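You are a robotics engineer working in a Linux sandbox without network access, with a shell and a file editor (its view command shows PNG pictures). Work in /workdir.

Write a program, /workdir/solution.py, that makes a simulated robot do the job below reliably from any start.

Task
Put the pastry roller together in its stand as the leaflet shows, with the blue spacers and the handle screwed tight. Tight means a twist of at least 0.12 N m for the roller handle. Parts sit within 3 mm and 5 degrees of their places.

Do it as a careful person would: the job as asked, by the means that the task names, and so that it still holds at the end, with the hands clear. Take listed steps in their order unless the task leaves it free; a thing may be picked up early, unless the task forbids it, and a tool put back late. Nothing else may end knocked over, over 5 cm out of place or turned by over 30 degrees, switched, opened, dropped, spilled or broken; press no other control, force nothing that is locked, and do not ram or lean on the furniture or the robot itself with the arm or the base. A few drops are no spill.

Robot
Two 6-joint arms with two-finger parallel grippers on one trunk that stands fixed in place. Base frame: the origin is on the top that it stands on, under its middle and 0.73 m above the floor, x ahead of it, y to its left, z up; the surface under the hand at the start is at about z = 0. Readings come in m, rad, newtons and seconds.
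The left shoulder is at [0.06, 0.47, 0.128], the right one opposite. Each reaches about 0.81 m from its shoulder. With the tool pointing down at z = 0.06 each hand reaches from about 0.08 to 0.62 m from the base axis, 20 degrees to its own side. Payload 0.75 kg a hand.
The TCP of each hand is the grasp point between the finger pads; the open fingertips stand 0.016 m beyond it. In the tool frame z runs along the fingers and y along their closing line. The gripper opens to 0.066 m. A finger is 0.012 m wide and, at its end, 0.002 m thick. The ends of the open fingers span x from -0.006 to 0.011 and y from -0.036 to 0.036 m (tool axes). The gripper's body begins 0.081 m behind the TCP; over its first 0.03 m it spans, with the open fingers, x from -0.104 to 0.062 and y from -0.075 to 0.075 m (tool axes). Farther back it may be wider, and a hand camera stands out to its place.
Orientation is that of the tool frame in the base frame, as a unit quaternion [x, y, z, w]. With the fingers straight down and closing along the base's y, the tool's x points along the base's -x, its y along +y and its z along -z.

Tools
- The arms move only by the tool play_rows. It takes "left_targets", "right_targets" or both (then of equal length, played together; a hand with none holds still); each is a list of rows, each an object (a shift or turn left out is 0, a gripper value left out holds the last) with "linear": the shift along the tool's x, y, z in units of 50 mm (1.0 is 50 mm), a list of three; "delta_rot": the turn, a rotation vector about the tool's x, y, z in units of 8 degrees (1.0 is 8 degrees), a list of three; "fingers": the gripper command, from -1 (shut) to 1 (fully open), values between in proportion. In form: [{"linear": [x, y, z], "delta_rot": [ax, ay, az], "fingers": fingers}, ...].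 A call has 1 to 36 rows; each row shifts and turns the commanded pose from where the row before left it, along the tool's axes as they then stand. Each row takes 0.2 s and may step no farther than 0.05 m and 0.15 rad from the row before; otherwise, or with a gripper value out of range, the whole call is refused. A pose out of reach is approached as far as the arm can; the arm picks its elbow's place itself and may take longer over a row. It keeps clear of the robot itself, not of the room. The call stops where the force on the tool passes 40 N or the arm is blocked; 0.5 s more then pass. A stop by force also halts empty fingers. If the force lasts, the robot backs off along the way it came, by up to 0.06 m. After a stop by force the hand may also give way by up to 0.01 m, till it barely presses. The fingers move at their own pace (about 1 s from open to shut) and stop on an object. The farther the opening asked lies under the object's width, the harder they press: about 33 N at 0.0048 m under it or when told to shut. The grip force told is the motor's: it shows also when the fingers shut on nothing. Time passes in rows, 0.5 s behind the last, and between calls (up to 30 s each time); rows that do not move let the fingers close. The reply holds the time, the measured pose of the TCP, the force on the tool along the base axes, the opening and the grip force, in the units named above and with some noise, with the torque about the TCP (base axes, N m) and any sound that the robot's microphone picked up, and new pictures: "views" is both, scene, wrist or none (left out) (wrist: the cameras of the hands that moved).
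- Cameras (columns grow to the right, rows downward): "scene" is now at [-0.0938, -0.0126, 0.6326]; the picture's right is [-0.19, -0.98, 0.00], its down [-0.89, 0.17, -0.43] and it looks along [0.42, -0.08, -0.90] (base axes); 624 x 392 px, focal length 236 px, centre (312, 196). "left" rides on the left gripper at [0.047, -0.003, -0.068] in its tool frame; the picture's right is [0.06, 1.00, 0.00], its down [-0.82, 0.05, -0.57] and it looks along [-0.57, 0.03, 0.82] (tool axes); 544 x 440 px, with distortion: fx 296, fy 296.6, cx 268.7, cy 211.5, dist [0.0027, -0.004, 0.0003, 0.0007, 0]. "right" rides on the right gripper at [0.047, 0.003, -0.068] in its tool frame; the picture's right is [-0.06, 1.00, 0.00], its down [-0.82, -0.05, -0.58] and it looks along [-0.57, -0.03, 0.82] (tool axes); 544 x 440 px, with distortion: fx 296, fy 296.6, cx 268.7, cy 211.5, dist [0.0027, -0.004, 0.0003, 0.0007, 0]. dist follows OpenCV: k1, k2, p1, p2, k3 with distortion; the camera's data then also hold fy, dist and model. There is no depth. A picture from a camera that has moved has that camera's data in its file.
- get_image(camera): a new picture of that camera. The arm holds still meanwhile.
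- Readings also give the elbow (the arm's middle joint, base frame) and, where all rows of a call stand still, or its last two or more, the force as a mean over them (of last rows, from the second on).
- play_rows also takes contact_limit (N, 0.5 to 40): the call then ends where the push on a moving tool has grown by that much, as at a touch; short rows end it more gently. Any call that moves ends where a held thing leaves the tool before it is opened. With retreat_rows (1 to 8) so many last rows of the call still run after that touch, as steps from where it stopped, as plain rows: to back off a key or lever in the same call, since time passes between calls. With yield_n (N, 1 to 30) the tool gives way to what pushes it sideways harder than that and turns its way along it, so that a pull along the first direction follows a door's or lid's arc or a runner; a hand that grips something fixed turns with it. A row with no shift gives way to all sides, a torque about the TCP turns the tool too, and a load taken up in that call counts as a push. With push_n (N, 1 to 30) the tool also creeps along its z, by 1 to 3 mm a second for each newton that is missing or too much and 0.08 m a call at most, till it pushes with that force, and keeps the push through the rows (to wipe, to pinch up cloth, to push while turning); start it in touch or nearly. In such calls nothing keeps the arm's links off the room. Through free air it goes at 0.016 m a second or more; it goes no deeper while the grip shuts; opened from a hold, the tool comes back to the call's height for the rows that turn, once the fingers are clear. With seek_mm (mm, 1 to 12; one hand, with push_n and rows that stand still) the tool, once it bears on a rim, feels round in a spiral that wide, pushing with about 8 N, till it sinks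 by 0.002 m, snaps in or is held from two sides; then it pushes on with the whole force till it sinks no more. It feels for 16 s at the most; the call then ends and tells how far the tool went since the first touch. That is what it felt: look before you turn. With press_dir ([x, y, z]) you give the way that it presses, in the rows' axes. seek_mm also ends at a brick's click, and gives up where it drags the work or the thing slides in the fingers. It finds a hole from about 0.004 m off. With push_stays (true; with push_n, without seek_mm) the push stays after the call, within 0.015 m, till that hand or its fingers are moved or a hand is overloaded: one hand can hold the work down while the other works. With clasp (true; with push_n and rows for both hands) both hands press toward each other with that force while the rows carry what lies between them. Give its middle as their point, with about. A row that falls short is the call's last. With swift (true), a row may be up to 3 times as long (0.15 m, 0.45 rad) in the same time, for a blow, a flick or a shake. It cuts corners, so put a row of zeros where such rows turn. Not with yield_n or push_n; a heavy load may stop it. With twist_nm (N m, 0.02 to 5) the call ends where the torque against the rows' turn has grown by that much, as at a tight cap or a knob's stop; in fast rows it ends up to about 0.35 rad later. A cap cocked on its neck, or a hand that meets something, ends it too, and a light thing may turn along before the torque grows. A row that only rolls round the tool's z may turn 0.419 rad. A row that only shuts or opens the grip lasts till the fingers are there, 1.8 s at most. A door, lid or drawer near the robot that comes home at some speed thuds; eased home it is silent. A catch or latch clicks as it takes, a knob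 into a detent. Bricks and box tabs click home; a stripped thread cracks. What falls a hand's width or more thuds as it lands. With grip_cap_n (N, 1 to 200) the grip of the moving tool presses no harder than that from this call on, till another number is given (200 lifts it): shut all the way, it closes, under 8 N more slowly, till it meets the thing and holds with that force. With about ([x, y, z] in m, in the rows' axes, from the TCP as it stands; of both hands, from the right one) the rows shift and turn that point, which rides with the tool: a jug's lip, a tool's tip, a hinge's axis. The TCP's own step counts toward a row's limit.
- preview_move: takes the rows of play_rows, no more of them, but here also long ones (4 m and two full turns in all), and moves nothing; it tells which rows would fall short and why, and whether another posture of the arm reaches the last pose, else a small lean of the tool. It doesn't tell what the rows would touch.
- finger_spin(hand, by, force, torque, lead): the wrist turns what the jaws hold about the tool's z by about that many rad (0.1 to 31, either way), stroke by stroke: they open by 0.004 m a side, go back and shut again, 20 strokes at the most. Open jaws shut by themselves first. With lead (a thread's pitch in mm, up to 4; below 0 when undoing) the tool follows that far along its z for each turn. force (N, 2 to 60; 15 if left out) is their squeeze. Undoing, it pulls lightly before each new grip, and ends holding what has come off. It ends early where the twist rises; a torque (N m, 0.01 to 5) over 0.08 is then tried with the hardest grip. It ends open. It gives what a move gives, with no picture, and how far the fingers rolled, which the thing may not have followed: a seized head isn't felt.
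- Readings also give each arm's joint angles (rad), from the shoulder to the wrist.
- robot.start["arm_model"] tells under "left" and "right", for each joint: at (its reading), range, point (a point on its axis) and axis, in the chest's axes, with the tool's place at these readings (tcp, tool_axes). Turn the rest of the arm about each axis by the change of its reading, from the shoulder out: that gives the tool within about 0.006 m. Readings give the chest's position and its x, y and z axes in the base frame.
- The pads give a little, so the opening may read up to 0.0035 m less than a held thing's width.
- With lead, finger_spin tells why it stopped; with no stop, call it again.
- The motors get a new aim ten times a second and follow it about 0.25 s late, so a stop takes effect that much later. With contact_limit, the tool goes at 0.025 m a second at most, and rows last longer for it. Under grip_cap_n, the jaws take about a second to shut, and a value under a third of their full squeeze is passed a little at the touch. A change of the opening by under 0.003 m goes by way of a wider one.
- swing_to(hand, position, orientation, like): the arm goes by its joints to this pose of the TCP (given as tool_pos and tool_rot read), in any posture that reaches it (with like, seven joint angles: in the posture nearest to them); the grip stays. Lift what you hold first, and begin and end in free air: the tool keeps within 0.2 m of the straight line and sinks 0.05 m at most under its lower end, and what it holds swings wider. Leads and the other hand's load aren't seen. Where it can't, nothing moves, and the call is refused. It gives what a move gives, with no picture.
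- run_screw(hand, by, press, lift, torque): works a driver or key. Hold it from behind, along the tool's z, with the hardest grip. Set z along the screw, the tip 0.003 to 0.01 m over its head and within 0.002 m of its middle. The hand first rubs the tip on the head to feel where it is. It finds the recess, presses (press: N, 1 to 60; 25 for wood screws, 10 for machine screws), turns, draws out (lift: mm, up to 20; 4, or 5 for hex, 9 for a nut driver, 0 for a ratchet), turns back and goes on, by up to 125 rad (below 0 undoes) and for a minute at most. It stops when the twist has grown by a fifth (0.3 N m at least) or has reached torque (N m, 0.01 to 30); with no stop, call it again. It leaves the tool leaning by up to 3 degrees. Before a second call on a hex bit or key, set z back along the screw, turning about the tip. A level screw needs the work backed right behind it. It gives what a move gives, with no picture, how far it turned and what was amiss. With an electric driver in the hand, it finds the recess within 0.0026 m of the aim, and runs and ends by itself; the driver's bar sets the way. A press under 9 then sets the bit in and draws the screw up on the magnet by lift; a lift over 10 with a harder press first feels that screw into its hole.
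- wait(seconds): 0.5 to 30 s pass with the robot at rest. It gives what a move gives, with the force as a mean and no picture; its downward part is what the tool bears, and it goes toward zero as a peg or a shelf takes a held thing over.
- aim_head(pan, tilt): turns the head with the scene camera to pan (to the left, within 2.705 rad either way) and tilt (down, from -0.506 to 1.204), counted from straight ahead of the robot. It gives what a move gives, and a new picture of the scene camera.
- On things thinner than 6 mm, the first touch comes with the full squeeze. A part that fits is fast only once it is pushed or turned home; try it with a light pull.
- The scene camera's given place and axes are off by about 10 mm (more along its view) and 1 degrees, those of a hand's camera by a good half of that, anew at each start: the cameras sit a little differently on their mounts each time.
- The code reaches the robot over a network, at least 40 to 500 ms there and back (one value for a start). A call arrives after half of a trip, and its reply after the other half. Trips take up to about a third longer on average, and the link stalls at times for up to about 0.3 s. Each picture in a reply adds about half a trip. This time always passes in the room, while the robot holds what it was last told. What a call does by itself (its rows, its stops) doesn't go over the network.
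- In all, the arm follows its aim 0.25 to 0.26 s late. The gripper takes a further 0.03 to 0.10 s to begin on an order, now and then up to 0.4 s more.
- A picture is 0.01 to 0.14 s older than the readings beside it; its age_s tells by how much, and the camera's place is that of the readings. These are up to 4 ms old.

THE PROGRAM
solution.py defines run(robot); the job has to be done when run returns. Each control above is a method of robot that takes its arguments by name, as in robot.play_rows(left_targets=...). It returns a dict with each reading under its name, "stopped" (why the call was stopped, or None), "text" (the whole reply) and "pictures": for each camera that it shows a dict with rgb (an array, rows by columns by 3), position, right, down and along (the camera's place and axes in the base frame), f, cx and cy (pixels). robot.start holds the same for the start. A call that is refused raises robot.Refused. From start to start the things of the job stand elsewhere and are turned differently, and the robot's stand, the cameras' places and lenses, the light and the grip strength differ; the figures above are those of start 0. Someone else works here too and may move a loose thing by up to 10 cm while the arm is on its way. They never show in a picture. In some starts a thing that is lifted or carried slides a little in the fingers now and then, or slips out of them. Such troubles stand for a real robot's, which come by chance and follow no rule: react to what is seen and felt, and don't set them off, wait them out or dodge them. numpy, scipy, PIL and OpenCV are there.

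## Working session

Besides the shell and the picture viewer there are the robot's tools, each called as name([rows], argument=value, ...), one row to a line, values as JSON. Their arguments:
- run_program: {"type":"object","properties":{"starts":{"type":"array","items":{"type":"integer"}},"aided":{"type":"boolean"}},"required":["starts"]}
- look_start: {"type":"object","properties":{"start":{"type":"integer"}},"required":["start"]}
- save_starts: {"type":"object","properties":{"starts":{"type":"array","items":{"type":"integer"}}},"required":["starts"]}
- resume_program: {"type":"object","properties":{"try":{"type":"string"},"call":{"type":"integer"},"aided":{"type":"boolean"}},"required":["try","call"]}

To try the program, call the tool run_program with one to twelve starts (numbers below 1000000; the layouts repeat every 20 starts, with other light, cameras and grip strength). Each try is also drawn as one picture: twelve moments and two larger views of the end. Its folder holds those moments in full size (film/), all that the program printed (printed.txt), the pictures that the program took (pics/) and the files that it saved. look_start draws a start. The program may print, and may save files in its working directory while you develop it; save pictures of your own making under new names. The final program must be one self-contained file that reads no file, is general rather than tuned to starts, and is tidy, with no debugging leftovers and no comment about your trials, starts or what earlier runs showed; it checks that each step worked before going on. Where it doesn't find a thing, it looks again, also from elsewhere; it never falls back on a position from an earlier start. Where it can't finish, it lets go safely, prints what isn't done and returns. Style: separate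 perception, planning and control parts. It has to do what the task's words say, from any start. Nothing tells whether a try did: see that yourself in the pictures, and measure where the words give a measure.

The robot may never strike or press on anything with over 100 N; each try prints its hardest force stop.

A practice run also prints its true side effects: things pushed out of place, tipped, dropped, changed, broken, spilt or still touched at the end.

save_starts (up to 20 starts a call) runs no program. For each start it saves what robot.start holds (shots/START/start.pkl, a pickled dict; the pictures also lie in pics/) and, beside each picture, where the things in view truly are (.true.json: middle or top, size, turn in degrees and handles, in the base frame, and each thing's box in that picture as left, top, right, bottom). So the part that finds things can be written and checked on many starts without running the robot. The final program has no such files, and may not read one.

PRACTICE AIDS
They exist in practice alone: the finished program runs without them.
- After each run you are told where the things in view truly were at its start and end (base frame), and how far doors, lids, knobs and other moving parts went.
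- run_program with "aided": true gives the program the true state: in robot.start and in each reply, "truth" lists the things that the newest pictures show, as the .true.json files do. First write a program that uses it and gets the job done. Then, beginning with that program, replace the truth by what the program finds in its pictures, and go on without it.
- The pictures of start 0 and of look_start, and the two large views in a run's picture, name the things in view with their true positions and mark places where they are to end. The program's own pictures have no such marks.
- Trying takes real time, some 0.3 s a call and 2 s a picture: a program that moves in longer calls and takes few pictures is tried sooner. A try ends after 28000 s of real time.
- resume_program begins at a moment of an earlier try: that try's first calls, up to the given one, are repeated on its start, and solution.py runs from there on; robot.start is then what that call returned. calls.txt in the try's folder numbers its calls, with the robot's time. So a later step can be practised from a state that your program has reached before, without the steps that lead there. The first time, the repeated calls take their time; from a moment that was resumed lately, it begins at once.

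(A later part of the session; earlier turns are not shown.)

```bash
cd /workdir && cat src/c_planning.py
```

```text
# ======================================================================================
# Planning
# ======================================================================================

def box_points(xs, ys, zs, step=14):
    axes = [np.linspace(a, b, int(np.ceil((b - a) / step)) + 1) for a, b in (xs, ys, zs)]
    grid = np.stack(np.meshgrid(*axes), -1).reshape(-1, 3)
    return grid[((grid == grid.min(0)) | (grid == grid.max(0))).any(1)] * MM


# The hand without its fingers: slide, camera, wrist, and the housing opposite the camera.
HAND_BODY = np.vstack([
    box_points((-28, 28), (-75, 75), (-110, -68)),
    box_points((35, 62), (-12, 12), (-84, -64), 8),
    box_points((-35, 35), (-35, 35), (-230, -125), 24),
    np.array([(x, y, z) for y in range(-39, 40, 13) for x, z in (
        (-40, -104), (-53, -98), (-66, -92), (-80, -86), (-93, -93), (-105, -101), (-111, -113),
        (-112, -126), (-90, -137), (-65, -145))]) * MM])
CAMERA_PLACE = np.array([47, 0, -68]) * MM


def lean(heading, tilt):
    """The hand with PINCH at the origin, tilted to point along the heading, the camera on top.

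    A negative tilt points it the other way, with the camera underneath.
    """
    return turn(Z, heading + np.pi) @ turn(Y, np.pi + tilt) @ shift(*-PINCH)


def surface_points(shape):
    return np.vstack([rim_points(part, z, 1)[0][::2] for part in shape.sections
                      for z in np.linspace(part.low, part.high, 2 + int((part.high - part.low) / 0.02))])


def clearance(bench, linkage, q, gap, load=None, taking=None):
    """Spare room in each posture; the fingers may meet the floor and the thing they are taking."""
    hands = linkage.hand(q)
    levels = np.array([np.interp(np.linspace(-16, 58, 11) * MM, -FINGER[:, 0], column)
                       for column in FINGER.T]).T
    tips = np.vstack([finger_corners(gap, side, levels).reshape(-1, 3) for side in (1, -1)])
    if load:
        tips = np.vstack([tips, apply(load.pose, surface_points(load.shape))])
    forearm = apply(linkage.elbow(q), np.linspace(0, linkage.fore, 9)[:, None] * UP)
    spare = np.full(len(q), 0.05)
    for points, margin, over_floor, skip in ((apply(hands, tips), 1 * MM, -3 * MM, taking),
                                             (apply(hands, HAND_BODY), 7 * MM, 7 * MM, None),
                                             (forearm, 45 * MM, 45 * MM, None)):
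        height = points[..., Z] - bench.floor(points) - over_floor
        spare = np.minimum(spare, np.minimum(bench.room(points, skip) - margin, height).min(-1))
    return spare


def joint_line(start, end, step=0.05):
    return np.linspace(start, end, int(np.abs(end - start).max() / step) + 2)


def straight_line(linkage, start, end, step=5 * MM):
    """Postures that take the hand from one pose to another along a straight line."""
    six = as_six(inv(start) @ end)
    count = int(max(norm(six[:3]) / step, norm(six[3:]) / 0.05)) + 2
    return linkage.joints(start @ nudge(np.linspace(0, 1, count)[:, None] * six))


def plan_route(bench, linkage, start, goal, gap, load=None, margin=12 * MM):
    """The lowest way from posture to posture that keeps clear: up, across and down again."""
    here, there = linkage.hand(start), linkage.hand(goal)
    ends = clearance(bench, linkage, np.array([start, goal]), gap, load)

    def lift(pose, z):
        leg = straight_line(linkage, pose, shift(z=max(z - pose[Z, 3], 0)) @ pose, 10 * MM)
        good = linkage.freedom(leg) > min(0, linkage.freedom(leg[0])) - 0.01
        spare = clearance(bench, linkage, leg, gap)
        good &= spare > min(margin, spare[0]) - 2 * MM
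        return leg[:max(1, np.cumprod(good).sum())]

    for drawn_in in (0, 0.3, 0.6):
        for z in np.arange(min(here[Z, 3], there[Z, 3]), 0.48, 0.04):
            up, down = lift(here, z), lift(there, z)
            via = (up[-1] + down[-1]) / 2 + drawn_in * np.array([0, -1, 0.8, 0, 0.2, 0])
            across = np.vstack([joint_line(up[-1], via), joint_line(via, down[-1])])
            places = linkage.hand(across)[:, None, :3, 3]
            gone = norm(places - np.array([here, there])[:, :3, 3], axis=-1)
            needed = np.minimum((ends - 2 * MM + 0.2 * gone).min(1), margin)
            if (clearance(bench, linkage, across, gap, load) > needed).all():
                return np.vstack([up, across, down[::-1]])
    if margin > 0:
        return plan_route(bench, linkage, start, goal, gap, load, 0)
    raise Setback("there is no clear way for the arm")


def park_posture(linkage):
    x, y = linkage.shoulder[:2]
    return linkage.joints(shift(x + 0.24, y + 0.03 * np.sign(y), 0.25) @ lean(np.pi, 0))


def tour_postures(bench, linkage, heights, count, random, target=None):
    """Postures, as unlike as may be, from which a hand's camera sees a target, or else the board."""
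    tries, side = 700, np.sign(linkage.shoulder[Y])
    hands = lean(random.uniform(-np.pi, np.pi, tries), random.uniform(-15, 35, tries) * DEG)
    looks = (hands @ linkage.mount)[:, :3, Z]
    if target is None:
        spots = random.uniform((-0.06, -0.03, 0), (0.03, 0.2, 0), (tries, 3)) * (1, side, 1)
        target = apply(bench.board.pose, spots)
    hands[:, :3, 3] = target + looks * (random.uniform(*heights, tries) / looks[:, Z])[:, None]
    q = linkage.joints(hands)
    q = q[(linkage.freedom(q) > 0.1) & (clearance(bench, linkage, q, FULL_GAP) > 0.03)]
    if len(q) < count:
        raise Setback("the hand has nowhere to look from")
    chosen = [q[:, 5].argmin(), q[:, 5].argmax()]
    while len(chosen) < count:
        apart = norm((q[:, None] - q[chosen]) * (1, 1.5, 1, 1.5, 1.5, 0.5), axis=-1)
        chosen.append(apart.min(1).argmax())
    return sorted(q[chosen], key=lambda posture: posture[5])


def drawn_back(hands, share=1.0):
    """The poses from which hands reach in: up and back, in the plane between their fingers."""
    across = hands[..., :3, Y]
    back, up = unit(np.cross(across, UP)), unit(UP - across * across[..., Z:])
    wristward = 0.1 * hands[..., :3, X] - hands[..., :3, Z]
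    back *= np.sign((back * wristward).sum(-1, keepdims=True))
    return frame(position=np.asarray(share)[..., None] * (40 * MM * back + 55 * MM * up)) @ hands


def effort(bench, linkage, hands, gap, taking=None):
    """The cost of each row of hand poses; infinite where one is out of reach or has no room."""
    q = linkage.joints(hands)
    freedom = linkage.freedom(q).min(1)
    able = (freedom > 0) & (np.abs(np.diff(q, axis=1)) < 1.5).all((1, 2))
    spare = np.full(len(q), -1.0)
    if able.any():
        room = clearance(bench, linkage, q[able].reshape(-1, 6), gap, taking=taking)
        spare[able] = room.reshape(able.sum(), -1).min(1)
    cost = np.exp(-np.abs(freedom) / 0.15) + np.exp(-np.abs(spare) / (5 * MM))
    return np.where(spare > 0, cost + 2 * linkage.levers(q)[:, 0, 0] + 0.2 * np.abs(q[:, 0, 3]), np.inf)


@dataclass(frozen=True)
class Hold:
    """How a part is held: how far up, how wide it is there, and the hand's tilts, best first."""
    height: float
    width: float
    tilts: tuple


HOLDS = {WHEEL: Hold(15 * MM, 22 * MM, (29, 20, 38, 10)),
         SPACER: Hold(3.2 * MM, 24 * MM, (29, 20, 38, 10)),
         AXLE: Hold(76 * MM, 8 * MM, (-33, -40)),
         HANDLE: Hold(14 * MM, 24 * MM, (-15, -23, -31, -6))}
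LYING_TILTS = np.outer((55, 63, 70, 78, 85, 93), (1, -1)).ravel()
SPARE_TILTS = (48, 0, -20, -42)  # good enough to get a part out of a tight spot
# How much wider than a part the fingers open: where there is room, where there is not, and at the stand.
WIDE_PLAY, NARROW_PLAY, MOUNTING_PLAY = 20 * MM, 11 * MM, 12 * MM
APPROACH = 10 * MM


@dataclass
class Grasp:
    thing: Thing
    linkage: Linkage
    pose: np.ndarray  # of the hand, in the thing's frame
    gap: float
    final: bool  # whether the thing can be mounted as it is then held

    @property
    def hand(self):
        return self.thing.pose @ self.pose

    def follow(self, pose):
        """Goes along with the thing to a newly seen pose. False if that calls for a new plan."""
        before, turned = self.hand, yaw_of(inv(self.thing.pose) @ pose)
        self.thing.pose = pose
        if self.thing.shape is not HANDLE:
            self.pose = turn(Z, -turned) @ self.pose
        change = as_six(shift(*-PINCH) @ inv(before) @ self.hand @ shift(*PINCH))
        return norm(change[:3]) < 8 * MM and norm(change[3:]) < 15 * DEG


def hands_on(thing, tilt, final):
    """The poses, in a thing's own frame, in which a hand of this tilt to its axis can take it."""
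    headings = np.arange(30, 390, 60 if thing.shape is HANDLE else 15) * DEG
    poses = shift(z=HOLDS[thing.shape].height) @ lean(headings, tilt)
    if thing.tumbled:
        poses = np.concatenate([shift(z=out * MM) @ poses @ shift(z=6 * MM) for out in (4, 30, 60)])
    elif thing.lying:
        poses = shift(z=2 * MM) @ poses @ shift(z=3 * MM)
        if thing.shape.bore:
            poses = np.concatenate([poses, shift(z=thing.shape.height) @ turn(X, np.pi) @ poses])
        elif not final:
            poses = np.concatenate([shift(z=out * MM) @ poses for out in (8, 16, 26)])
    return poses


def plan_grasp(bench, postures, thing, play, final):
    """The grasp that suits both taking a thing and mounting it, or else standing it up; or None.

    postures tells for each linkage how it stands now.
    """
    best, hold = (np.inf, None), HOLDS[thing.shape]
    gap, plan_use = hold.width + play, plan_mounting if final else plan_standing
    tilts = np.sign(hold.tilts[0]) * LYING_TILTS if thing.lying else hold.tilts + SPARE_TILTS * (not final)
    for rank, tilt in enumerate(tilts):
        poses = hands_on(thing, tilt * DEG, final)
        hands = drawn_back(thing.pose @ poses[:, None], (0, 0.2, 0.5, 1))
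        for linkage, q in postures.items():
            costs = 0.6 * rank + effort(bench, linkage, hands, gap, thing)
            costs += 0.25 * np.sqrt(np.abs(linkage.joints(hands[:, -1]) - q).max(1))
            costs += 20 * poses[:, Z, 3] * thing.tumbled
            for i in np.argsort(costs)[:4 if thing.shape is AXLE or thing.lying else 1]:
                if costs[i] < best[0]:
                    load = Thing(thing.shape, inv(poses[i]))
                    cost = costs[i] + plan_use(bench.without(thing), linkage, load)[0]
                    best = min(best, (cost, Grasp(thing, linkage, poses[i], gap, final)), key=first)
    return best[1]


def right_way_up(load):
    """The load's pose; a ring is alike at both ends, and its foot is the end away from the hand."""
    if load.shape.bore and load.pose[Z, Z] > 0:
        return load.pose @ shift(z=load.shape.height) @ turn(X, np.pi)
    return load.pose


def beside(load):
    """Two shifts of the hand, sideways and level, that show its camera what is under the load."""
    pose = right_way_up(load)
    level = unit(np.cross(pose[:3, Z], (0, 1, 0)))
    sight_normal = np.array([np.cos(18 * DEG), 0, np.sin(18 * DEG)])
    off = (pose[:3, 3] - APPROACH * pose[:3, Z] - CAMERA_PLACE) @ sight_normal
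    slope = level @ sight_normal
    along = np.clip(off * slope / (slope ** 2 + 0.02), -30 * MM, 90 * MM)
    return frame(position=along * level + np.array([(0, 45, 0), (0, -45, 0)]) * MM)


def plan_mounting(bench, linkage, load):
    """Cost and pose of the load at the entry, turned so that the arm can bring it down there."""
    poses = bench.entry @ turn(Z, np.arange(0, 360, 60 if load.shape is AXLE else 10) * DEG)
    depth = min(bench.entry[Z, 3] - bench.seat[Z, 3], 60 * MM)
    hands = poses[:, None] @ shift(z=np.array([APPROACH, -depth])) @ inv(right_way_up(load))
    hands = np.concatenate([hands[:, :1] @ beside(load), hands, drawn_back(hands[:, 1:])], 1)
    costs = effort(bench, linkage, hands, HOLDS[load.shape].width + MOUNTING_PLAY)
    return costs.min(), poses[costs.argmin()]


def plan_depth(bench, linkage, load, entry):
    """How far the hand can lead a part down before its own body would meet the axle's tip."""
    depths = np.linspace(0, bench.entry[Z, 3] - bench.seat[Z, 3], 40)
    q = linkage.joints(entry @ shift(z=-depths) @ inv(load.pose))
    clear = clearance(bench, linkage, q, HOLDS[load.shape].width) > 0
    return depths[np.cumprod(clear | (depths < 60 * MM)).sum() - 1]


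def plan_standing(bench, linkage, load):
    """Cost and pose of the load upright on a free spot that both arms reach, or the axle in its cup."""
    spots = apply(bench.board.pose, np.insert(square_grid(0.12, 0.035) * (1, 2.2), Z, 0, 1))
    if load.shape is AXLE:
        spots = np.array([thing.pose[:3, 3] for thing in bench.fixed if thing.shape is CUP])
    room = bench.room(spots + 10 * MM * UP)
    costs = 3 * norm(spots[:, :2] - (0.2, 0), axis=1) + 3 * np.exp(-(room - 0.03) / 0.02)
    chosen = np.argsort(costs + 10 * (room < 0.035))[:8]
    poses = (frame(position=spots[chosen, None]) @ turn(Z, np.arange(12) * 30 * DEG)).reshape(-1, 4, 4)
    hands = drawn_back(poses[:, None] @ inv(right_way_up(load)), (0, 0.5, 1))
    costs = costs[chosen].repeat(12) + effort(bench, linkage, hands, HOLDS[load.shape].width + WIDE_PLAY)
    return costs.min(), poses[costs.argmin()]


def plan_fetch(bench, postures, shape):
    """A grasp for one of the loose things of this shape, by choice an upright one near the stand.

    Parts are best mounted as they are taken, but a lying handle is best stood up first.
    """
    things = bench.of(shape)
    things.sort(key=lambda thing: (not thing.upright, norm(thing.middle - bench.stand.middle)))
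    for best_way, play, thing in product((True, False), (WIDE_PLAY, NARROW_PLAY), things):
        grasp = plan_grasp(bench, postures, thing, play, final=best_way != (shape is HANDLE and thing.lying))
        if grasp:
            return grasp
    raise Setback(f"no {shape.name} is within reach" if things else f"no {shape.name} is in sight")


def spin_posture(linkage, handle, tilt):
    """The posture with the fingers along two flats and the wrist's axis through the handle's."""
    foot = handle.pose[:3, 3]
    inward = np.arctan2(*(linkage.shoulder - foot)[[Y, X]])
    tool = shift(*foot) @ shift(z=13 * MM) @ lean(inward, -tilt) @ shift(PINCH[X])
    q = linkage.joints(tool @ linkage.mount @ nudge(linkage.errors[14:]) @ linkage.jaws)
    q[5] += wrap(yaw_of(linkage.hand(q)) - yaw_of(handle.pose) - 30 * DEG, 60 * DEG)
    return q


def plan_spin(linkages, handle):
    """The linkage that can stand most upright over the handle, and the tilt that it needs."""
    for tilt in np.arange(20) * DEG:
        for linkage in linkages:
            if linkage.freedom(spin_posture(linkage, handle, tilt)) > 0.1:
                return linkage, tilt
    raise Setback("the stand is too far away to turn the handle")
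```

```bash
cd /workdir && cat src/d_control.py; cat build.sh; cat final.py; cat st.py
```

```text
# ======================================================================================
# Control
# ======================================================================================

def row(six=np.zeros(6), gap=None):
    """One row of play_rows: a shift and a turn in the tool's axes, and the fingers' opening."""
    order = {"linear": (six[:3] / 0.05).tolist(), "delta_rot": (six[3:] / (8 * DEG)).tolist()}
    if gap is not None:
        order["fingers"] = float(np.clip(2 * gap / FULL_GAP - 1, -1, 1))
    return order


class Arm:
    """Drives one soft arm in joint space, aiming each joint past its sag and its friction."""
    MOST_TRIM = np.array([15, 20, 30, 15, 15, 15]) / 1000

    def __init__(self, robot, name):
        self.robot, self.name, self.reply = robot, name, robot.start
        camera = View(robot.start["pictures"][name]).pose
        self.linkage = Linkage(robot.start["arm_model"][name], robot.start["chest position"],
                               inv(self.read_pose) @ camera)
        self.aim, self.aim_known = self.q - self.lag(self.q), False
        self.trim = np.zeros((2, 6))  # learnt extra lag of each joint, going down and going up
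        self.load = None  # the held thing, posed in the hand's frame
        self.took_from = None  # the pose in which that lay

    def reading(self, name):
        return np.array(self.reply[f"{self.name}_{name}"])

    @property
    def read_pose(self):
        return frame(Rotation.from_quat(self.reading("tool_rot")).as_matrix(), self.reading("tool_pos"))

    @property
    def q(self):
        return self.linkage.read_joints(self.read_pose)

    @property
    def hand(self):
        return self.linkage.hand(self.q)

    @property
    def gap(self):
        return float(self.reading("finger_gap"))

    @property
    def holding(self):
        return bool(self.load) and self.gap > 2 * MM

    @property
    def twist(self):
        """The torque with which the hand turns clockwise, seen from behind."""
        return -self.reading("torque") @ self.read_pose[:3, Z]

    def lag(self, q, way=0):
        """How far beyond its aim each joint comes to rest after moving this way."""
        reach = self.linkage.levers(q)[0]
        sag = np.array([0, 2 + 38 * reach, 7, 0, 0, 0])
        friction = np.array([2, 4 + 27 * reach, 11, 4, 6, 4])
        return (sag - friction * way) / 1000

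    def send(self, rows, **options):
        """Plays the rows. If they are not played to the end, the aim is no longer known."""
        try:
            for start in range(0, len(rows), 36):
                targets = {f"{self.name}_targets": rows[start:start + 36]}
                self.reply = self.robot.play_rows(**targets, **options)
                if self.reply["stopped"] or "out of reach" in self.reply["text"]:
                    raise Stopped(self.reply["stopped"] or f"the {self.name} arm fell short")
        except (Stopped, self.robot.Refused):
            self.aim, self.aim_known = self.q - self.lag(self.q), False
            raise

    def anchor(self):
        """Orders the present posture in absolute terms, after which the aim is known exactly."""
        aim = self.q - self.lag(self.q)
        pose = self.linkage.read_pose(aim)
        with suppress(self.robot.Refused):
            self.reply = self.robot.swing_to(
                hand=self.name, position=pose[:3, 3].tolist(),
                orientation=Rotation.from_matrix(pose[:3, :3]).as_quat().tolist(),
                like=np.insert(aim * self.linkage.signs, 2, 0).tolist())
            self.aim, self.aim_known = aim, not self.reply["stopped"]

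    def play(self, aims, gap=None, **options):
        """Sends rows that lead through the aimed postures, the first one setting the fingers."""
        rows, last = [], self.linkage.read_pose(self.aim)
        for aim in aims:
            six = as_six(inv(last) @ self.linkage.read_pose(aim))
            count = int(max(norm(six[:3]) / 0.045, norm(six[3:]) / 0.14)) + 1
            for pose in self.linkage.read_pose(np.linspace(self.aim, aim, count + 1)[1:]):
                rows.append(row(as_six(inv(last) @ pose), None if rows else gap))
                last = pose
            self.aim = aim
        self.send(rows, **options)

    def aims_for(self, path):
        """The aims that make the joints pass through these postures; unmoved joints keep theirs."""
        aims, aim, held, way = [], self.aim, path[0], np.zeros(6)
        for q in path[1:]:
            moving = (np.abs(q - held) > 0.0015) | ((q - held) * way > 0)
            way, held = np.where(moving, np.sign(q - held), way), np.where(moving, q, held)
            aim = np.where(moving, q - self.lag(q, way) - np.where(way > 0, *self.trim[::-1]), aim)
            aims.append(aim)
        return aims, way

    def paced(self, path, pace):
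        """The path resampled to one posture a row, at most pace apart, easing in and out."""
        poses = self.linkage.read_pose(path)
        six = as_six(inv(poses[:-1]) @ poses[1:])
        rows = np.r_[0, np.cumsum(np.maximum(norm(six[:, :3], axis=1) / pace,
                                             norm(six[:, 3:], axis=1) / 0.12) + 1e-9)]
        steps = np.r_[0, 0.5, np.ones(max(int(rows[-1]), 1)), 0.5, 0.2]
        moments = np.cumsum(steps) * rows[-1] / steps.sum()
        return np.stack([np.interp(moments, rows, joint) for joint in path.T], 1)

    def follow(self, path, pace=0.03, free=True, **options):
        """Moves through the postures; in free air it learns from where the joints end up."""
        if not self.aim_known:
            self.anchor()
        path = self.paced(path, pace) if pace else path
        aims, way = self.aims_for(path)
        self.play(aims + aims[-1:], **options)
        if free and self.aim_known:
            slid = np.nonzero((path[-1] - path[-4:][0]) * way > 0.012)[0]
            miss = np.clip(self.q - path[-1], -0.015, 0.015)
            self.trim[(way[slid] > 0).astype(int), slid] += 0.7 * miss[slid]
            self.trim = np.clip(self.trim, -self.MOST_TRIM, self.MOST_TRIM)

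    def slide(self, goal, pace=0.015, **options):
        """Moves the hand to a pose along a straight line."""
        path = straight_line(self.linkage, self.hand, goal)
        if self.linkage.freedom(path[-1]) < min(-0.15, self.linkage.freedom(path[0])):
            raise Setback("the place is out of the arm's reach")
        self.follow(path, pace, **options)

    def stiff_wrist(self, goal, point):
        """The posture that brings a point of the hand to its goal by the three big joints alone."""
        q, wanted = self.q, apply(goal, point[None])[0]
        for _ in range(3):
            places = apply(self.linkage.hand(q + 1e-5 * np.eye(4, 6, -1)), point[None])[:, 0]
            q[:3] += np.linalg.solve((places[1:] - places[0]).T / 1e-5, wanted - places[0])
        return q

    def settle(self, goal, point=PINCH, across=0.8 * MM, height=2 * MM, tries=12):
        """Brings a point of the hand close to its goal. Stuck joints get a short run-up.

        If the hand keeps landing on something short of the goal, it settles just above that.
        """
        trim, too_high = self.trim.copy(), np.inf
        for attempt in range(tries):
            miss = (apply(self.hand, point[None]) - apply(goal, point[None]))[0]
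            landed = abs(miss[Z] - too_high) < 0.6 * MM and self.reading("contact_force")[Z] > 8
            too_high = miss[Z]
            if landed and too_high > height:
                dbg('LANDED', miss * 1000)
                goal, self.trim = shift(z=too_high + height / 2) @ goal, trim.copy()
                self.slide(shift(z=4 * MM) @ self.hand, free=False)
                continue
            q, target = self.q, self.linkage.joints(goal)
            if np.abs(target - q)[3:].max() > 0.014 + 0.001 * attempt:
                redo = np.abs(target - q) > (0.002, 0.002, 0.002, 0.007, 0.007, 0.007)
            elif max(norm(miss[:2]) / across, abs(miss[Z]) / height) > 1 + 0.1 * attempt:
                target = self.stiff_wrist(goal, point)
                redo = np.abs(target - q) > np.r_[1.2 * across, np.full(2, min(2 * across, height)), 1, 1, 1]
                redo[np.abs(target - q).argmax()] = True
            else:
                break
            target = np.where(redo, target, q)
            run_up = redo * np.array([0.014, 0.014, 0.014, 0.02, 0.02, 0.02])
            self.follow(np.vstack([q, target - np.outer([1, 1, 0.6, 0.25, 0], run_up)]), pace=None)
        dbg('settle', attempt, (apply(self.hand, point[None]) - apply(goal, point[None]))[0] * 1000)

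    def roll(self, angle, pace=0.4, gap=None, **options):
        """Turns the last joint alone, once the fingers have come to the gap."""
        count = int(abs(angle) / pace) + 1
        step = np.eye(6)[5] * angle / count
        self.aim = self.aim + count * step
        self.send([row(gap=gap)] * (gap is not None) + [row(step)] * count, **options)

    def grip(self, gap):
        self.send([row(gap=gap)])

    def look(self):
        self.send([row()], views="wrist")
        view = View(self.reply["pictures"][self.name])
        tool = frame((view.pose @ inv(self.linkage.mount))[:3, :3], self.reading("tool_pos"))
        return view.ride(self.linkage, self.linkage.read_joints(tool), self.gap)


#!/bin/sh
cd /workdir; cat src/[a-e]_*.py "$@" src/z_dev.py > solution.py; cp solution.py lib.py; python3 -c "import lib"
import glob,re
s=''.join(open(f).read() for f in sorted(glob.glob('/workdir/src/[a-e]_*.py')))
s=''.join(l for l in s.splitlines(True) if not re.search(r'\bdbg\(',l)).rstrip()+'\n'
open('/workdir/solution.py','w').write(s)
compile(s,'solution.py','exec')
for i,l in enumerate(s.split('\n'),1):
    if len(l)>112: print('long',i,len(l),l.strip()[:60])
print(len(s.split('\n')),'lines')
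"""st.py run: per start, offers per part, top force, twists"""
import os;os.environ['DEVPRINT']=''
from rp import *
import re
n=int(sys.argv[1])
for d in sorted(glob.glob(f'runs/{n:03d}_*')):
    s=int(d.split('start')[1]);log=load(n,s);offers=[0];tw=''
    for l in open(d+'/dbg.txt'):
        if ' down 3.00' in l: offers[-1]+=1
        if 'CHECKPOINT add' in l: offers.append(0)
        if ' tighten' in l: tw+=' '+str(max(map(float,l[l.index('[',3)+1:l.index(']',8)].split())))
    F=[(round(max(norm(r[2].get(h+'_contact_force',0)) for h in ('left','right'))),i) for i,r in enumerate(log)]
    print(s,''.join(map(str,offers[:-1])),sorted(F)[-3:],tw)
```

```bash
cd /workdir && cp -r src src_v6 && ./build.sh && echo ok
```

```text
ok
```

run_program(starts=[199,219,239,259,279,299,230,234])

```text
start 199: the program ran to its end; ended at 862 s after 353 calls; force stops 1, the hardest at 40 N; side effects: none; picture: runs/028_start199/film.png
truly, at the start (base frame, m): roller axle middle [0.33, 0.1, 0.103], turned -70.0 degrees; fluted wheel middle [0.193, -0.212, 0.019], turned 81.0 degrees; blue spacer middle [0.32, -0.177, 0.014], turned -40.0 degrees; fluted wheel middle [0.191, -0.358, 0.019], turned 50.0 degrees; blue spacer middle [0.428, 0.07, 0.014], turned -88.0 degrees; fluted wheel middle [0.156, -0.095, 0.019], turned 159.0 degrees; blue spacer middle [0.41, 0.15, 0.014], turned -26.0 degrees; fluted wheel middle [0.333, -0.342, 0.019], turned 13.0 degrees; roller handle middle [0.096, -0.199, 0.013], turned -4.0 degrees; red spacer middle [0.36, 0.195, 0.019], turned -90.0 degrees; red spacer middle [0.24, 0.133, 0.019], turned -90.0 degrees; roller stand middle [0.28, -0.05, 0.034], turned -90.0 degrees; red spacer middle [0.27, 0.25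, 0.019], turned -90.0 degrees; roller board middle [0.3, -0.05, 0.02], turned -90.0 degrees; roller leaflet middle [0.574, -0.049, 0.133], turned -91.0 degrees
truly, at the end (base frame, m): roller axle middle [0.28, -0.05, 0.119], turned -35.0 degrees; fluted wheel middle [0.28, -0.05, 0.129], turned 88.0 degrees; fluted wheel middle [0.28, -0.05, 0.189], turned -104.0 degrees; fluted wheel middle [0.28, -0.05, 0.099], turned 47.0 degrees; blue spacer middle [0.28, -0.05, 0.174], turned 177.0 degrees; fluted wheel middle [0.28, -0.05, 0.159], turned 70.0 degrees; roller handle middle [0.28, -0.05, 0.232], turned 46.0 degrees; red spacer middle [0.27, 0.25, 0.019], turned -90.0 degrees; red spacer middle [0.36, 0.195, 0.019], turned -90.0 degrees; red spacer middle [0.24, 0.133, 0.019], turned -90.0 degrees
Trying again, as stopped in row 3 (right hand): the force on the tool passed its limit at 40 N (the readings are from after the stop); the commanded pose is now the measured one.
The pastry roller is put together, and its handle is tight.
real 1073 cpu 96 mem 269

start 219: the program ran to its end; ended at 844 s after 371 calls; force stops 0; side effects: none; picture: runs/028_start219/film.png
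truly, at the start (base frame, m): roller axle middle [0.33, 0.1, 0.103], turned -70.0 degrees; fluted wheel middle [0.193, -0.212, 0.019], turned 81.0 degrees; blue spacer middle [0.32, -0.177, 0.014], turned -40.0 degrees; fluted wheel middle [0.191, -0.358, 0.019], turned 50.0 degrees; blue spacer middle [0.428, 0.07, 0.014], turned -88.0 degrees; fluted wheel middle [0.156, -0.095, 0.019], turned 159.0 degrees; blue spacer middle [0.41, 0.15, 0.014], turned -26.0 degrees; fluted wheel middle [0.333, -0.342, 0.019], turned 13.0 degrees; roller handle middle [0.096, -0.199, 0.013], turned -4.0 degrees; red spacer middle [0.36, 0.195, 0.019], turned -90.0 degrees; red spacer middle [0.24, 0.133, 0.019], turned -90.0 degrees; red spacer middle [0.27, 0.25, 0.019], turned -90.0 degrees; roller stand middle [0.28, -0.05, 0.034], turned -90.0 degrees; roller board middle [0.3, -0.05, 0.02], turned -90.0 degrees; roller leaflet middle [0.574, -0.049, 0.133], turned -91.0 degrees
truly, at the end (base frame, m): roller axle middle [0.28, -0.05, 0.119], turned -95.0 degrees; fluted wheel middle [0.28, -0.05, 0.129], turned 91.0 degrees; fluted wheel middle [0.28, -0.05, 0.189], turned -104.0 degrees; fluted wheel middle [0.28, -0.05, 0.099], turned 127.0 degrees; blue spacer middle [0.28, -0.05, 0.174], turned -161.0 degrees; fluted wheel middle [0.28, -0.05, 0.159], turned 91.0 degrees; roller handle middle [0.28, -0.05, 0.232], turned 46.0 degrees; red spacer middle [0.27, 0.25, 0.019], turned -90.0 degrees; red spacer middle [0.36, 0.195, 0.019], turned -90.0 degrees
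The pastry roller is put together, and its handle is tight.
real 1050 cpu 90 mem 263

start 239: the program ran to its end; ended at 915 s after 358 calls; force stops 0; side effects: none; picture: runs/028_start239/film.png
truly, at the start (base frame, m): roller axle middle [0.33, 0.1, 0.103], turned -70.0 degrees; fluted wheel middle [0.193, -0.212, 0.019], turned 81.0 degrees; blue spacer middle [0.32, -0.177, 0.014], turned -40.0 degrees; fluted wheel middle [0.191, -0.358, 0.019], turned 50.0 degrees; blue spacer middle [0.428, 0.07, 0.014], turned -88.0 degrees; fluted wheel middle [0.156, -0.095, 0.019], turned 159.0 degrees; blue spacer middle [0.41, 0.15, 0.014], turned -26.0 degrees; fluted wheel middle [0.333, -0.342, 0.019], turned 13.0 degrees; roller handle middle [0.096, -0.199, 0.013], turned -4.0 degrees; red spacer middle [0.36, 0.195, 0.019], turned -90.0 degrees; red spacer middle [0.24, 0.133, 0.019], turned -90.0 degrees; roller stand middle [0.28, -0.05, 0.034], turned -90.0 degrees; roller board middle [0.3, -0.05, 0.02], turned -90.0 degrees; red spacer middle [0.27, 0.25, 0.019], turned -90.0 degrees; roller leaflet middle [0.574, -0.049, 0.133], turned -91.0 degrees
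truly, at the end (base frame, m): roller axle middle [0.28, -0.05, 0.119], turned -35.0 degrees; fluted wheel middle [0.28, -0.05, 0.129], turned 86.0 degrees; fluted wheel middle [0.28, -0.05, 0.189], turned -104.0 degrees; fluted wheel middle [0.28, -0.05, 0.099], turned 61.0 degrees; blue spacer middle [0.28, -0.05, 0.174], turned -140.0 degrees; fluted wheel middle [0.28, -0.05, 0.159], turned 76.0 degrees; roller handle middle [0.28, -0.05, 0.232], turned 36.0 degrees; red spacer middle [0.27, 0.25, 0.019], turned -90.0 degrees; red spacer middle [0.36, 0.195, 0.019], turned -90.0 degrees
Trying again, as the wheel is not where it was.
The pastry roller is put together, and its handle is tight.
real 1093 cpu 93 mem 271

start 259: the program ran to its end; ended at 945 s after 347 calls; force stops 0; side effects: none; picture: runs/028_start259/film.png
truly, at the start (base frame, m): roller axle middle [0.33, 0.1, 0.103], turned -70.0 degrees; fluted wheel middle [0.193, -0.212, 0.019], turned 81.0 degrees; blue spacer middle [0.32, -0.177, 0.014], turned -40.0 degrees; fluted wheel middle [0.191, -0.358, 0.019], turned 50.0 degrees; blue spacer middle [0.428, 0.07, 0.014], turned -88.0 degrees; fluted wheel middle [0.156, -0.095, 0.019], turned 159.0 degrees; blue spacer middle [0.41, 0.15, 0.014], turned -26.0 degrees; fluted wheel middle [0.333, -0.342, 0.019], turned 13.0 degrees; roller handle middle [0.096, -0.199, 0.013], turned -4.0 degrees; red spacer middle [0.36, 0.195, 0.019], turned -90.0 degrees; red spacer middle [0.24, 0.133, 0.019], turned -90.0 degrees; roller stand middle [0.28, -0.05, 0.034], turned -90.0 degrees; roller board middle [0.3, -0.05, 0.02], turned -90.0 degrees; red spacer middle [0.27, 0.25, 0.019], turned -90.0 degrees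; roller leaflet middle [0.574, -0.049, 0.133], turned -91.0 degrees
truly, at the end (base frame, m): roller axle middle [0.28, -0.05, 0.119], turned -94.0 degrees; fluted wheel middle [0.28, -0.05, 0.129], turned 87.0 degrees; fluted wheel middle [0.279, -0.05, 0.189], turned -104.0 degrees; fluted wheel middle [0.28, -0.05, 0.099], turned 48.0 degrees; blue spacer middle [0.28, -0.05, 0.174], turned -160.0 degrees; fluted wheel middle [0.28, -0.05, 0.159], turned 82.0 degrees; roller handle middle [0.28, -0.05, 0.232], turned 46.0 degrees; red spacer middle [0.27, 0.25, 0.019], turned -90.0 degrees; red spacer middle [0.36, 0.195, 0.019], turned -90.0 degrees
The pastry roller is put together, and its handle is tight.
real 1128 cpu 89 mem 276

start 279: the program ran to its end; ended at 812 s after 360 calls; force stops 0; side effects: none; picture: runs/028_start279/film.png
truly, at the start (base frame, m): roller axle middle [0.33, 0.1, 0.103], turned -70.0 degrees; fluted wheel middle [0.193, -0.212, 0.019], turned 81.0 degrees; blue spacer middle [0.32, -0.177, 0.014], turned -40.0 degrees; fluted wheel middle [0.191, -0.358, 0.019], turned 50.0 degrees; blue spacer middle [0.428, 0.07, 0.014], turned -88.0 degrees; fluted wheel middle [0.156, -0.095, 0.019], turned 159.0 degrees; blue spacer middle [0.41, 0.15, 0.014], turned -26.0 degrees; fluted wheel middle [0.333, -0.342, 0.019], turned 13.0 degrees; roller handle middle [0.096, -0.199, 0.013], turned -4.0 degrees; red spacer middle [0.36, 0.195, 0.019], turned -90.0 degrees; red spacer middle [0.24, 0.133, 0.019], turned -90.0 degrees; red spacer middle [0.27, 0.25, 0.019], turned -90.0 degrees; roller stand middle [0.28, -0.05, 0.034], turned -90.0 degrees; roller board middle [0.3, -0.05, 0.02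], turned -90.0 degrees; roller leaflet middle [0.574, -0.049, 0.133], turned -91.0 degrees
truly, at the end (base frame, m): roller axle middle [0.28, -0.05, 0.119], turned -34.0 degrees; fluted wheel middle [0.28, -0.05, 0.129], turned 88.0 degrees; fluted wheel middle [0.28, -0.05, 0.189], turned -105.0 degrees; fluted wheel middle [0.28, -0.05, 0.099], turned 47.0 degrees; blue spacer middle [0.28, -0.05, 0.174], turned -161.0 degrees; fluted wheel middle [0.28, -0.05, 0.159], turned 80.0 degrees; roller handle middle [0.28, -0.05, 0.232], turned 46.0 degrees; red spacer middle [0.27, 0.25, 0.019], turned -90.0 degrees; red spacer middle [0.36, 0.195, 0.019], turned -90.0 degrees
The pastry roller is put together, and its handle is tight.
real 1026 cpu 88 mem 260

start 299: the program ran to its end; ended at 977 s after 386 calls; force stops 0; side effects: none; picture: runs/028_start299/film.png
truly, at the start (base frame, m): roller axle middle [0.33, 0.1, 0.103], turned -70.0 degrees; fluted wheel middle [0.193, -0.212, 0.019], turned 81.0 degrees; blue spacer middle [0.32, -0.177, 0.014], turned -40.0 degrees; fluted wheel middle [0.191, -0.358, 0.019], turned 50.0 degrees; blue spacer middle [0.428, 0.07, 0.014], turned -88.0 degrees; fluted wheel middle [0.156, -0.095, 0.019], turned 159.0 degrees; blue spacer middle [0.41, 0.15, 0.014], turned -26.0 degrees; fluted wheel middle [0.333, -0.342, 0.019], turned 13.0 degrees; roller handle middle [0.096, -0.199, 0.013], turned -4.0 degrees; red spacer middle [0.36, 0.195, 0.019], turned -90.0 degrees; red spacer middle [0.24, 0.133, 0.019], turned -90.0 degrees; roller stand middle [0.28, -0.05, 0.034], turned -90.0 degrees; red spacer middle [0.27, 0.25, 0.019], turned -90.0 degrees; roller board middle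 [0.3, -0.05, 0.02], turned -90.0 degrees; roller leaflet middle [0.574, -0.049, 0.133], turned -91.0 degrees
truly, at the end (base frame, m): roller axle middle [0.28, -0.05, 0.119], turned -35.0 degrees; fluted wheel middle [0.28, -0.05, 0.129], turned 86.0 degrees; fluted wheel middle [0.28, -0.05, 0.189], turned -106.0 degrees; fluted wheel middle [0.28, -0.05, 0.099], turned 44.0 degrees; blue spacer middle [0.28, -0.05, 0.174], turned -163.0 degrees; fluted wheel middle [0.28, -0.05, 0.159], turned 78.0 degrees; roller handle middle [0.28, -0.05, 0.232], turned 46.0 degrees; red spacer middle [0.27, 0.25, 0.019], turned -90.0 degrees; red spacer middle [0.36, 0.195, 0.019], turned -90.0 degrees
The pastry roller is put together, and its handle is tight.
real 1179 cpu 88 mem 275

start 230: the program ran to its end; ended at 886 s after 326 calls; force stops 0; side effects: none; picture: runs/028_start230/film.png
truly, at the start (base frame, m): roller axle middle [0.33, 0.2, 0.103], turned -70.0 degrees; fluted wheel middle [0.248, -0.13, 0.019], turned 150.0 degrees; blue spacer middle [0.26, 0.156, 0.014], turned 177.0 degrees; fluted wheel middle [0.391, -0.059, 0.019], turned -75.0 degrees; blue spacer middle [0.124, 0.282, 0.011], turned 120.0 degrees; fluted wheel middle [0.134, -0.158, 0.019], turned 45.0 degrees; blue spacer middle [0.238, 0.29, 0.014], turned 41.0 degrees; fluted wheel middle [0.399, -0.203, 0.019], turned 112.0 degrees; roller handle middle [0.327, -0.272, 0.041], turned -112.0 degrees; roller stand middle [0.28, 0.05, 0.034], turned -90.0 degrees; roller board middle [0.3, 0.05, 0.02], turned -90.0 degrees; red spacer middle [0.36, 0.295, 0.019], turned -90.0 degrees; red spacer middle [0.27, 0.35, 0.019], turned -90.0 degrees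; red spacer middle [0.24, 0.233, 0.019], turned -90.0 degrees; roller leaflet middle [0.57, 0.05, 0.133], turned -90.0 degrees
truly, at the end (base frame, m): roller axle middle [0.28, 0.05, 0.119], turned -155.0 degrees; fluted wheel middle [0.28, 0.05, 0.129], turned 34.0 degrees; fluted wheel middle [0.28, 0.05, 0.099], turned -88.0 degrees; fluted wheel middle [0.28, 0.05, 0.159], turned -74.0 degrees; fluted wheel middle [0.281, 0.05, 0.189], turned 177.0 degrees; roller handle middle [0.28, 0.05, 0.232], turned -145.0 degrees; red spacer middle [0.27, 0.35, 0.019], turned -90.0 degrees; red spacer middle [0.36, 0.295, 0.019], turned -90.0 degrees; red spacer middle [0.24, 0.233, 0.019], turned -90.0 degrees; blue tray middle [0.445, -0.78, 0.013], turned -90.0 degrees
Trying again, as the blue spacer is not where it was.
The pastry roller is put together, and its handle is tight.
real 1081 cpu 90 mem 270

start 234: the program ran to its end; ended at 748 s after 329 calls; force stops 0; side effects: none; picture: runs/028_start234/film.png
truly, at the start (base frame, m): roller axle middle [0.38, 0.05, 0.103], turned -70.0 degrees; fluted wheel middle [0.251, -0.424, 0.019], turned -128.0 degrees; blue spacer middle [0.185, 0.006, 0.014], turned 167.0 degrees; fluted wheel middle [0.127, -0.206, 0.01], turned 137.0 degrees; blue spacer middle [0.198, 0.131, 0.014], turned 1.0 degrees; fluted wheel middle [0.374, -0.437, 0.019], turned 88.0 degrees; blue spacer middle [0.224, 0.018, 0.014], turned -88.0 degrees; fluted wheel middle [0.371, -0.289, 0.019], turned -29.0 degrees; roller handle middle [0.476, -0.123, 0.041], turned -2.0 degrees; red spacer middle [0.32, 0.2, 0.019], turned -90.0 degrees; roller stand middle [0.33, -0.1, 0.034], turned -90.0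 degrees; red spacer middle [0.29, 0.083, 0.019], turned -90.0 degrees; red spacer middle [0.41, 0.145, 0.019], turned -90.0 degrees; roller board middle [0.35, -0.1, 0.02], turned -90.0 degrees; roller leaflet middle [0.62, -0.1, 0.133], turned -90.0 degrees
truly, at the end (base frame, m): roller axle middle [0.33, -0.1, 0.119], turned -34.0 degrees; fluted wheel middle [0.33, -0.1, 0.159], turned -3.0 degrees; fluted wheel middle [0.33, -0.1, 0.129], turned 142.0 degrees; fluted wheel middle [0.33, -0.1, 0.189], turned 154.0 degrees; fluted wheel middle [0.33, -0.1, 0.099], turned -119.0 degrees; roller handle middle [0.33, -0.1, 0.232], turned 106.0 degrees; red spacer middle [0.32, 0.2, 0.019], turned -90.0 degrees
The pastry roller is put together, and its handle is tight.
real 1034 cpu 87 mem 266
```

```bash
cd /workdir && export OMP_NUM_THREADS=1; python3 st.py 28; grep -n -B12 -A14 "SETBACK" runs/028_start199/dbg.txt | cut -c1-220
```

```text
199 111111111 [(28, 7), (30, 6), (30, 19)]  0.35
219 111131111 [(26, 194), (28, 16), (29, 28)]  0.38
230 111111111 [(28, 25), (28, 44), (28, 271)]  0.33
234 111111111 [(27, 31), (28, 30), (30, 256)]  0.36
239 111111211 [(25, 318), (27, 29), (30, 28)]  0.48
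259 111111111 [(28, 16), (31, 23), (33, 22)]  0.4
279 111111112 [(28, 8), (28, 9), (30, 16)]  0.35
299 111131111 [(27, 28), (28, 8), (29, 16)]  0.48
284-[246] down 8.00 [-0.99 -0.52 -8.75 -0.11  0.06  0.02] [-1.8 -4.6 -0.8]
285-[247] down 16.00 [ -0.57  -0.65 -15.97   0.03   0.05   0.08] [1.3 3.7 7. ]
286-[248] down 30.00 [ -0.63   0.26 -29.63  -0.08   0.27  -0.23] [1.  2.3 5.7]
287-[249] down 35.00 [ -1.3   -1.09 -32.15  -0.38   0.42   0.34] [ 1.9  6.2 11.4]
288-[252] in place wheel 0.93 [-1.24 -0.04  2.88  0.    0.    0.  ] 0.00
289-[252] CHECKPOINT add_part 8 real 809 t 623
290-[252] fetch handle right False [  99.6  -191.05   12.31] 91.37 tilt -63.00 44.00 [ 1.91 -0.06  2.67 -1.3   0.69  0.  ]
291-[254] again handle 0.99 [ 1.36 -0.87  0.62 -1.61 -3.55 -0.  ]
292-[256] again handle 0.74 [ 1.62 -0.79  0.15  1.26  0.46 -0.  ]
293-[256]  find handle [ 102. -196.] [0.2  0.19 0.18 0.62 0.34 0.21] 1
294-[256] other 0.74 [ 1.62 -0.79  0.15  1.26  0.46 -0.  ]
295-[257] STOPPED stopped in row 3 (right hand): the force on the tool passed its limit at 40 N (the readings are from after the stop); the commanded pose is now the measured one
296:[257] SETBACK stopped in row 3 (right hand): the force on the tool passed its limit at 40 N (the readings are from after the stop); the commanded pose is now the measured one
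297-[260] stand 0.91 [ 0.35 -0.16  0.    0.    0.    0.  ]
298-[260]  find red spacer [270. 262.] [1.] 1
299-[260]  find red spacer [242. 144.] [1.] 1
300-[260]  find red spacer [364. 208.] [1.] 1
301-[260]  find red spacer [ 106. -188.] [0.48] 1
302-[260]  find handle [  92. -186.] [0.37 0.34 0.37 0.77 0.53 0.32] 1
303-[260] stock cup [329.74 110.49  24.  ] 0.00 0.00
304-[260] stock stand [281.8  -39.76  34.47] 0.00 31.08
305-[260] stock axle [281.8  -39.76 119.97] 0.00 31.08
306-[260] stock wheel [281.8  -39.76  99.47] 0.00 31.08
307-[260] stock blue spacer [281.8  -39.76 114.47] 0.00 31.08
308-[260] stock wheel [281.8  -39.76 129.47] 0.00 31.08
309-[260] stock blue spacer [281.8  -39.76 144.47] 0.00 31.08
310-[260] stock wheel [281.8  -39.76 159.47] 0.00 31.08
```

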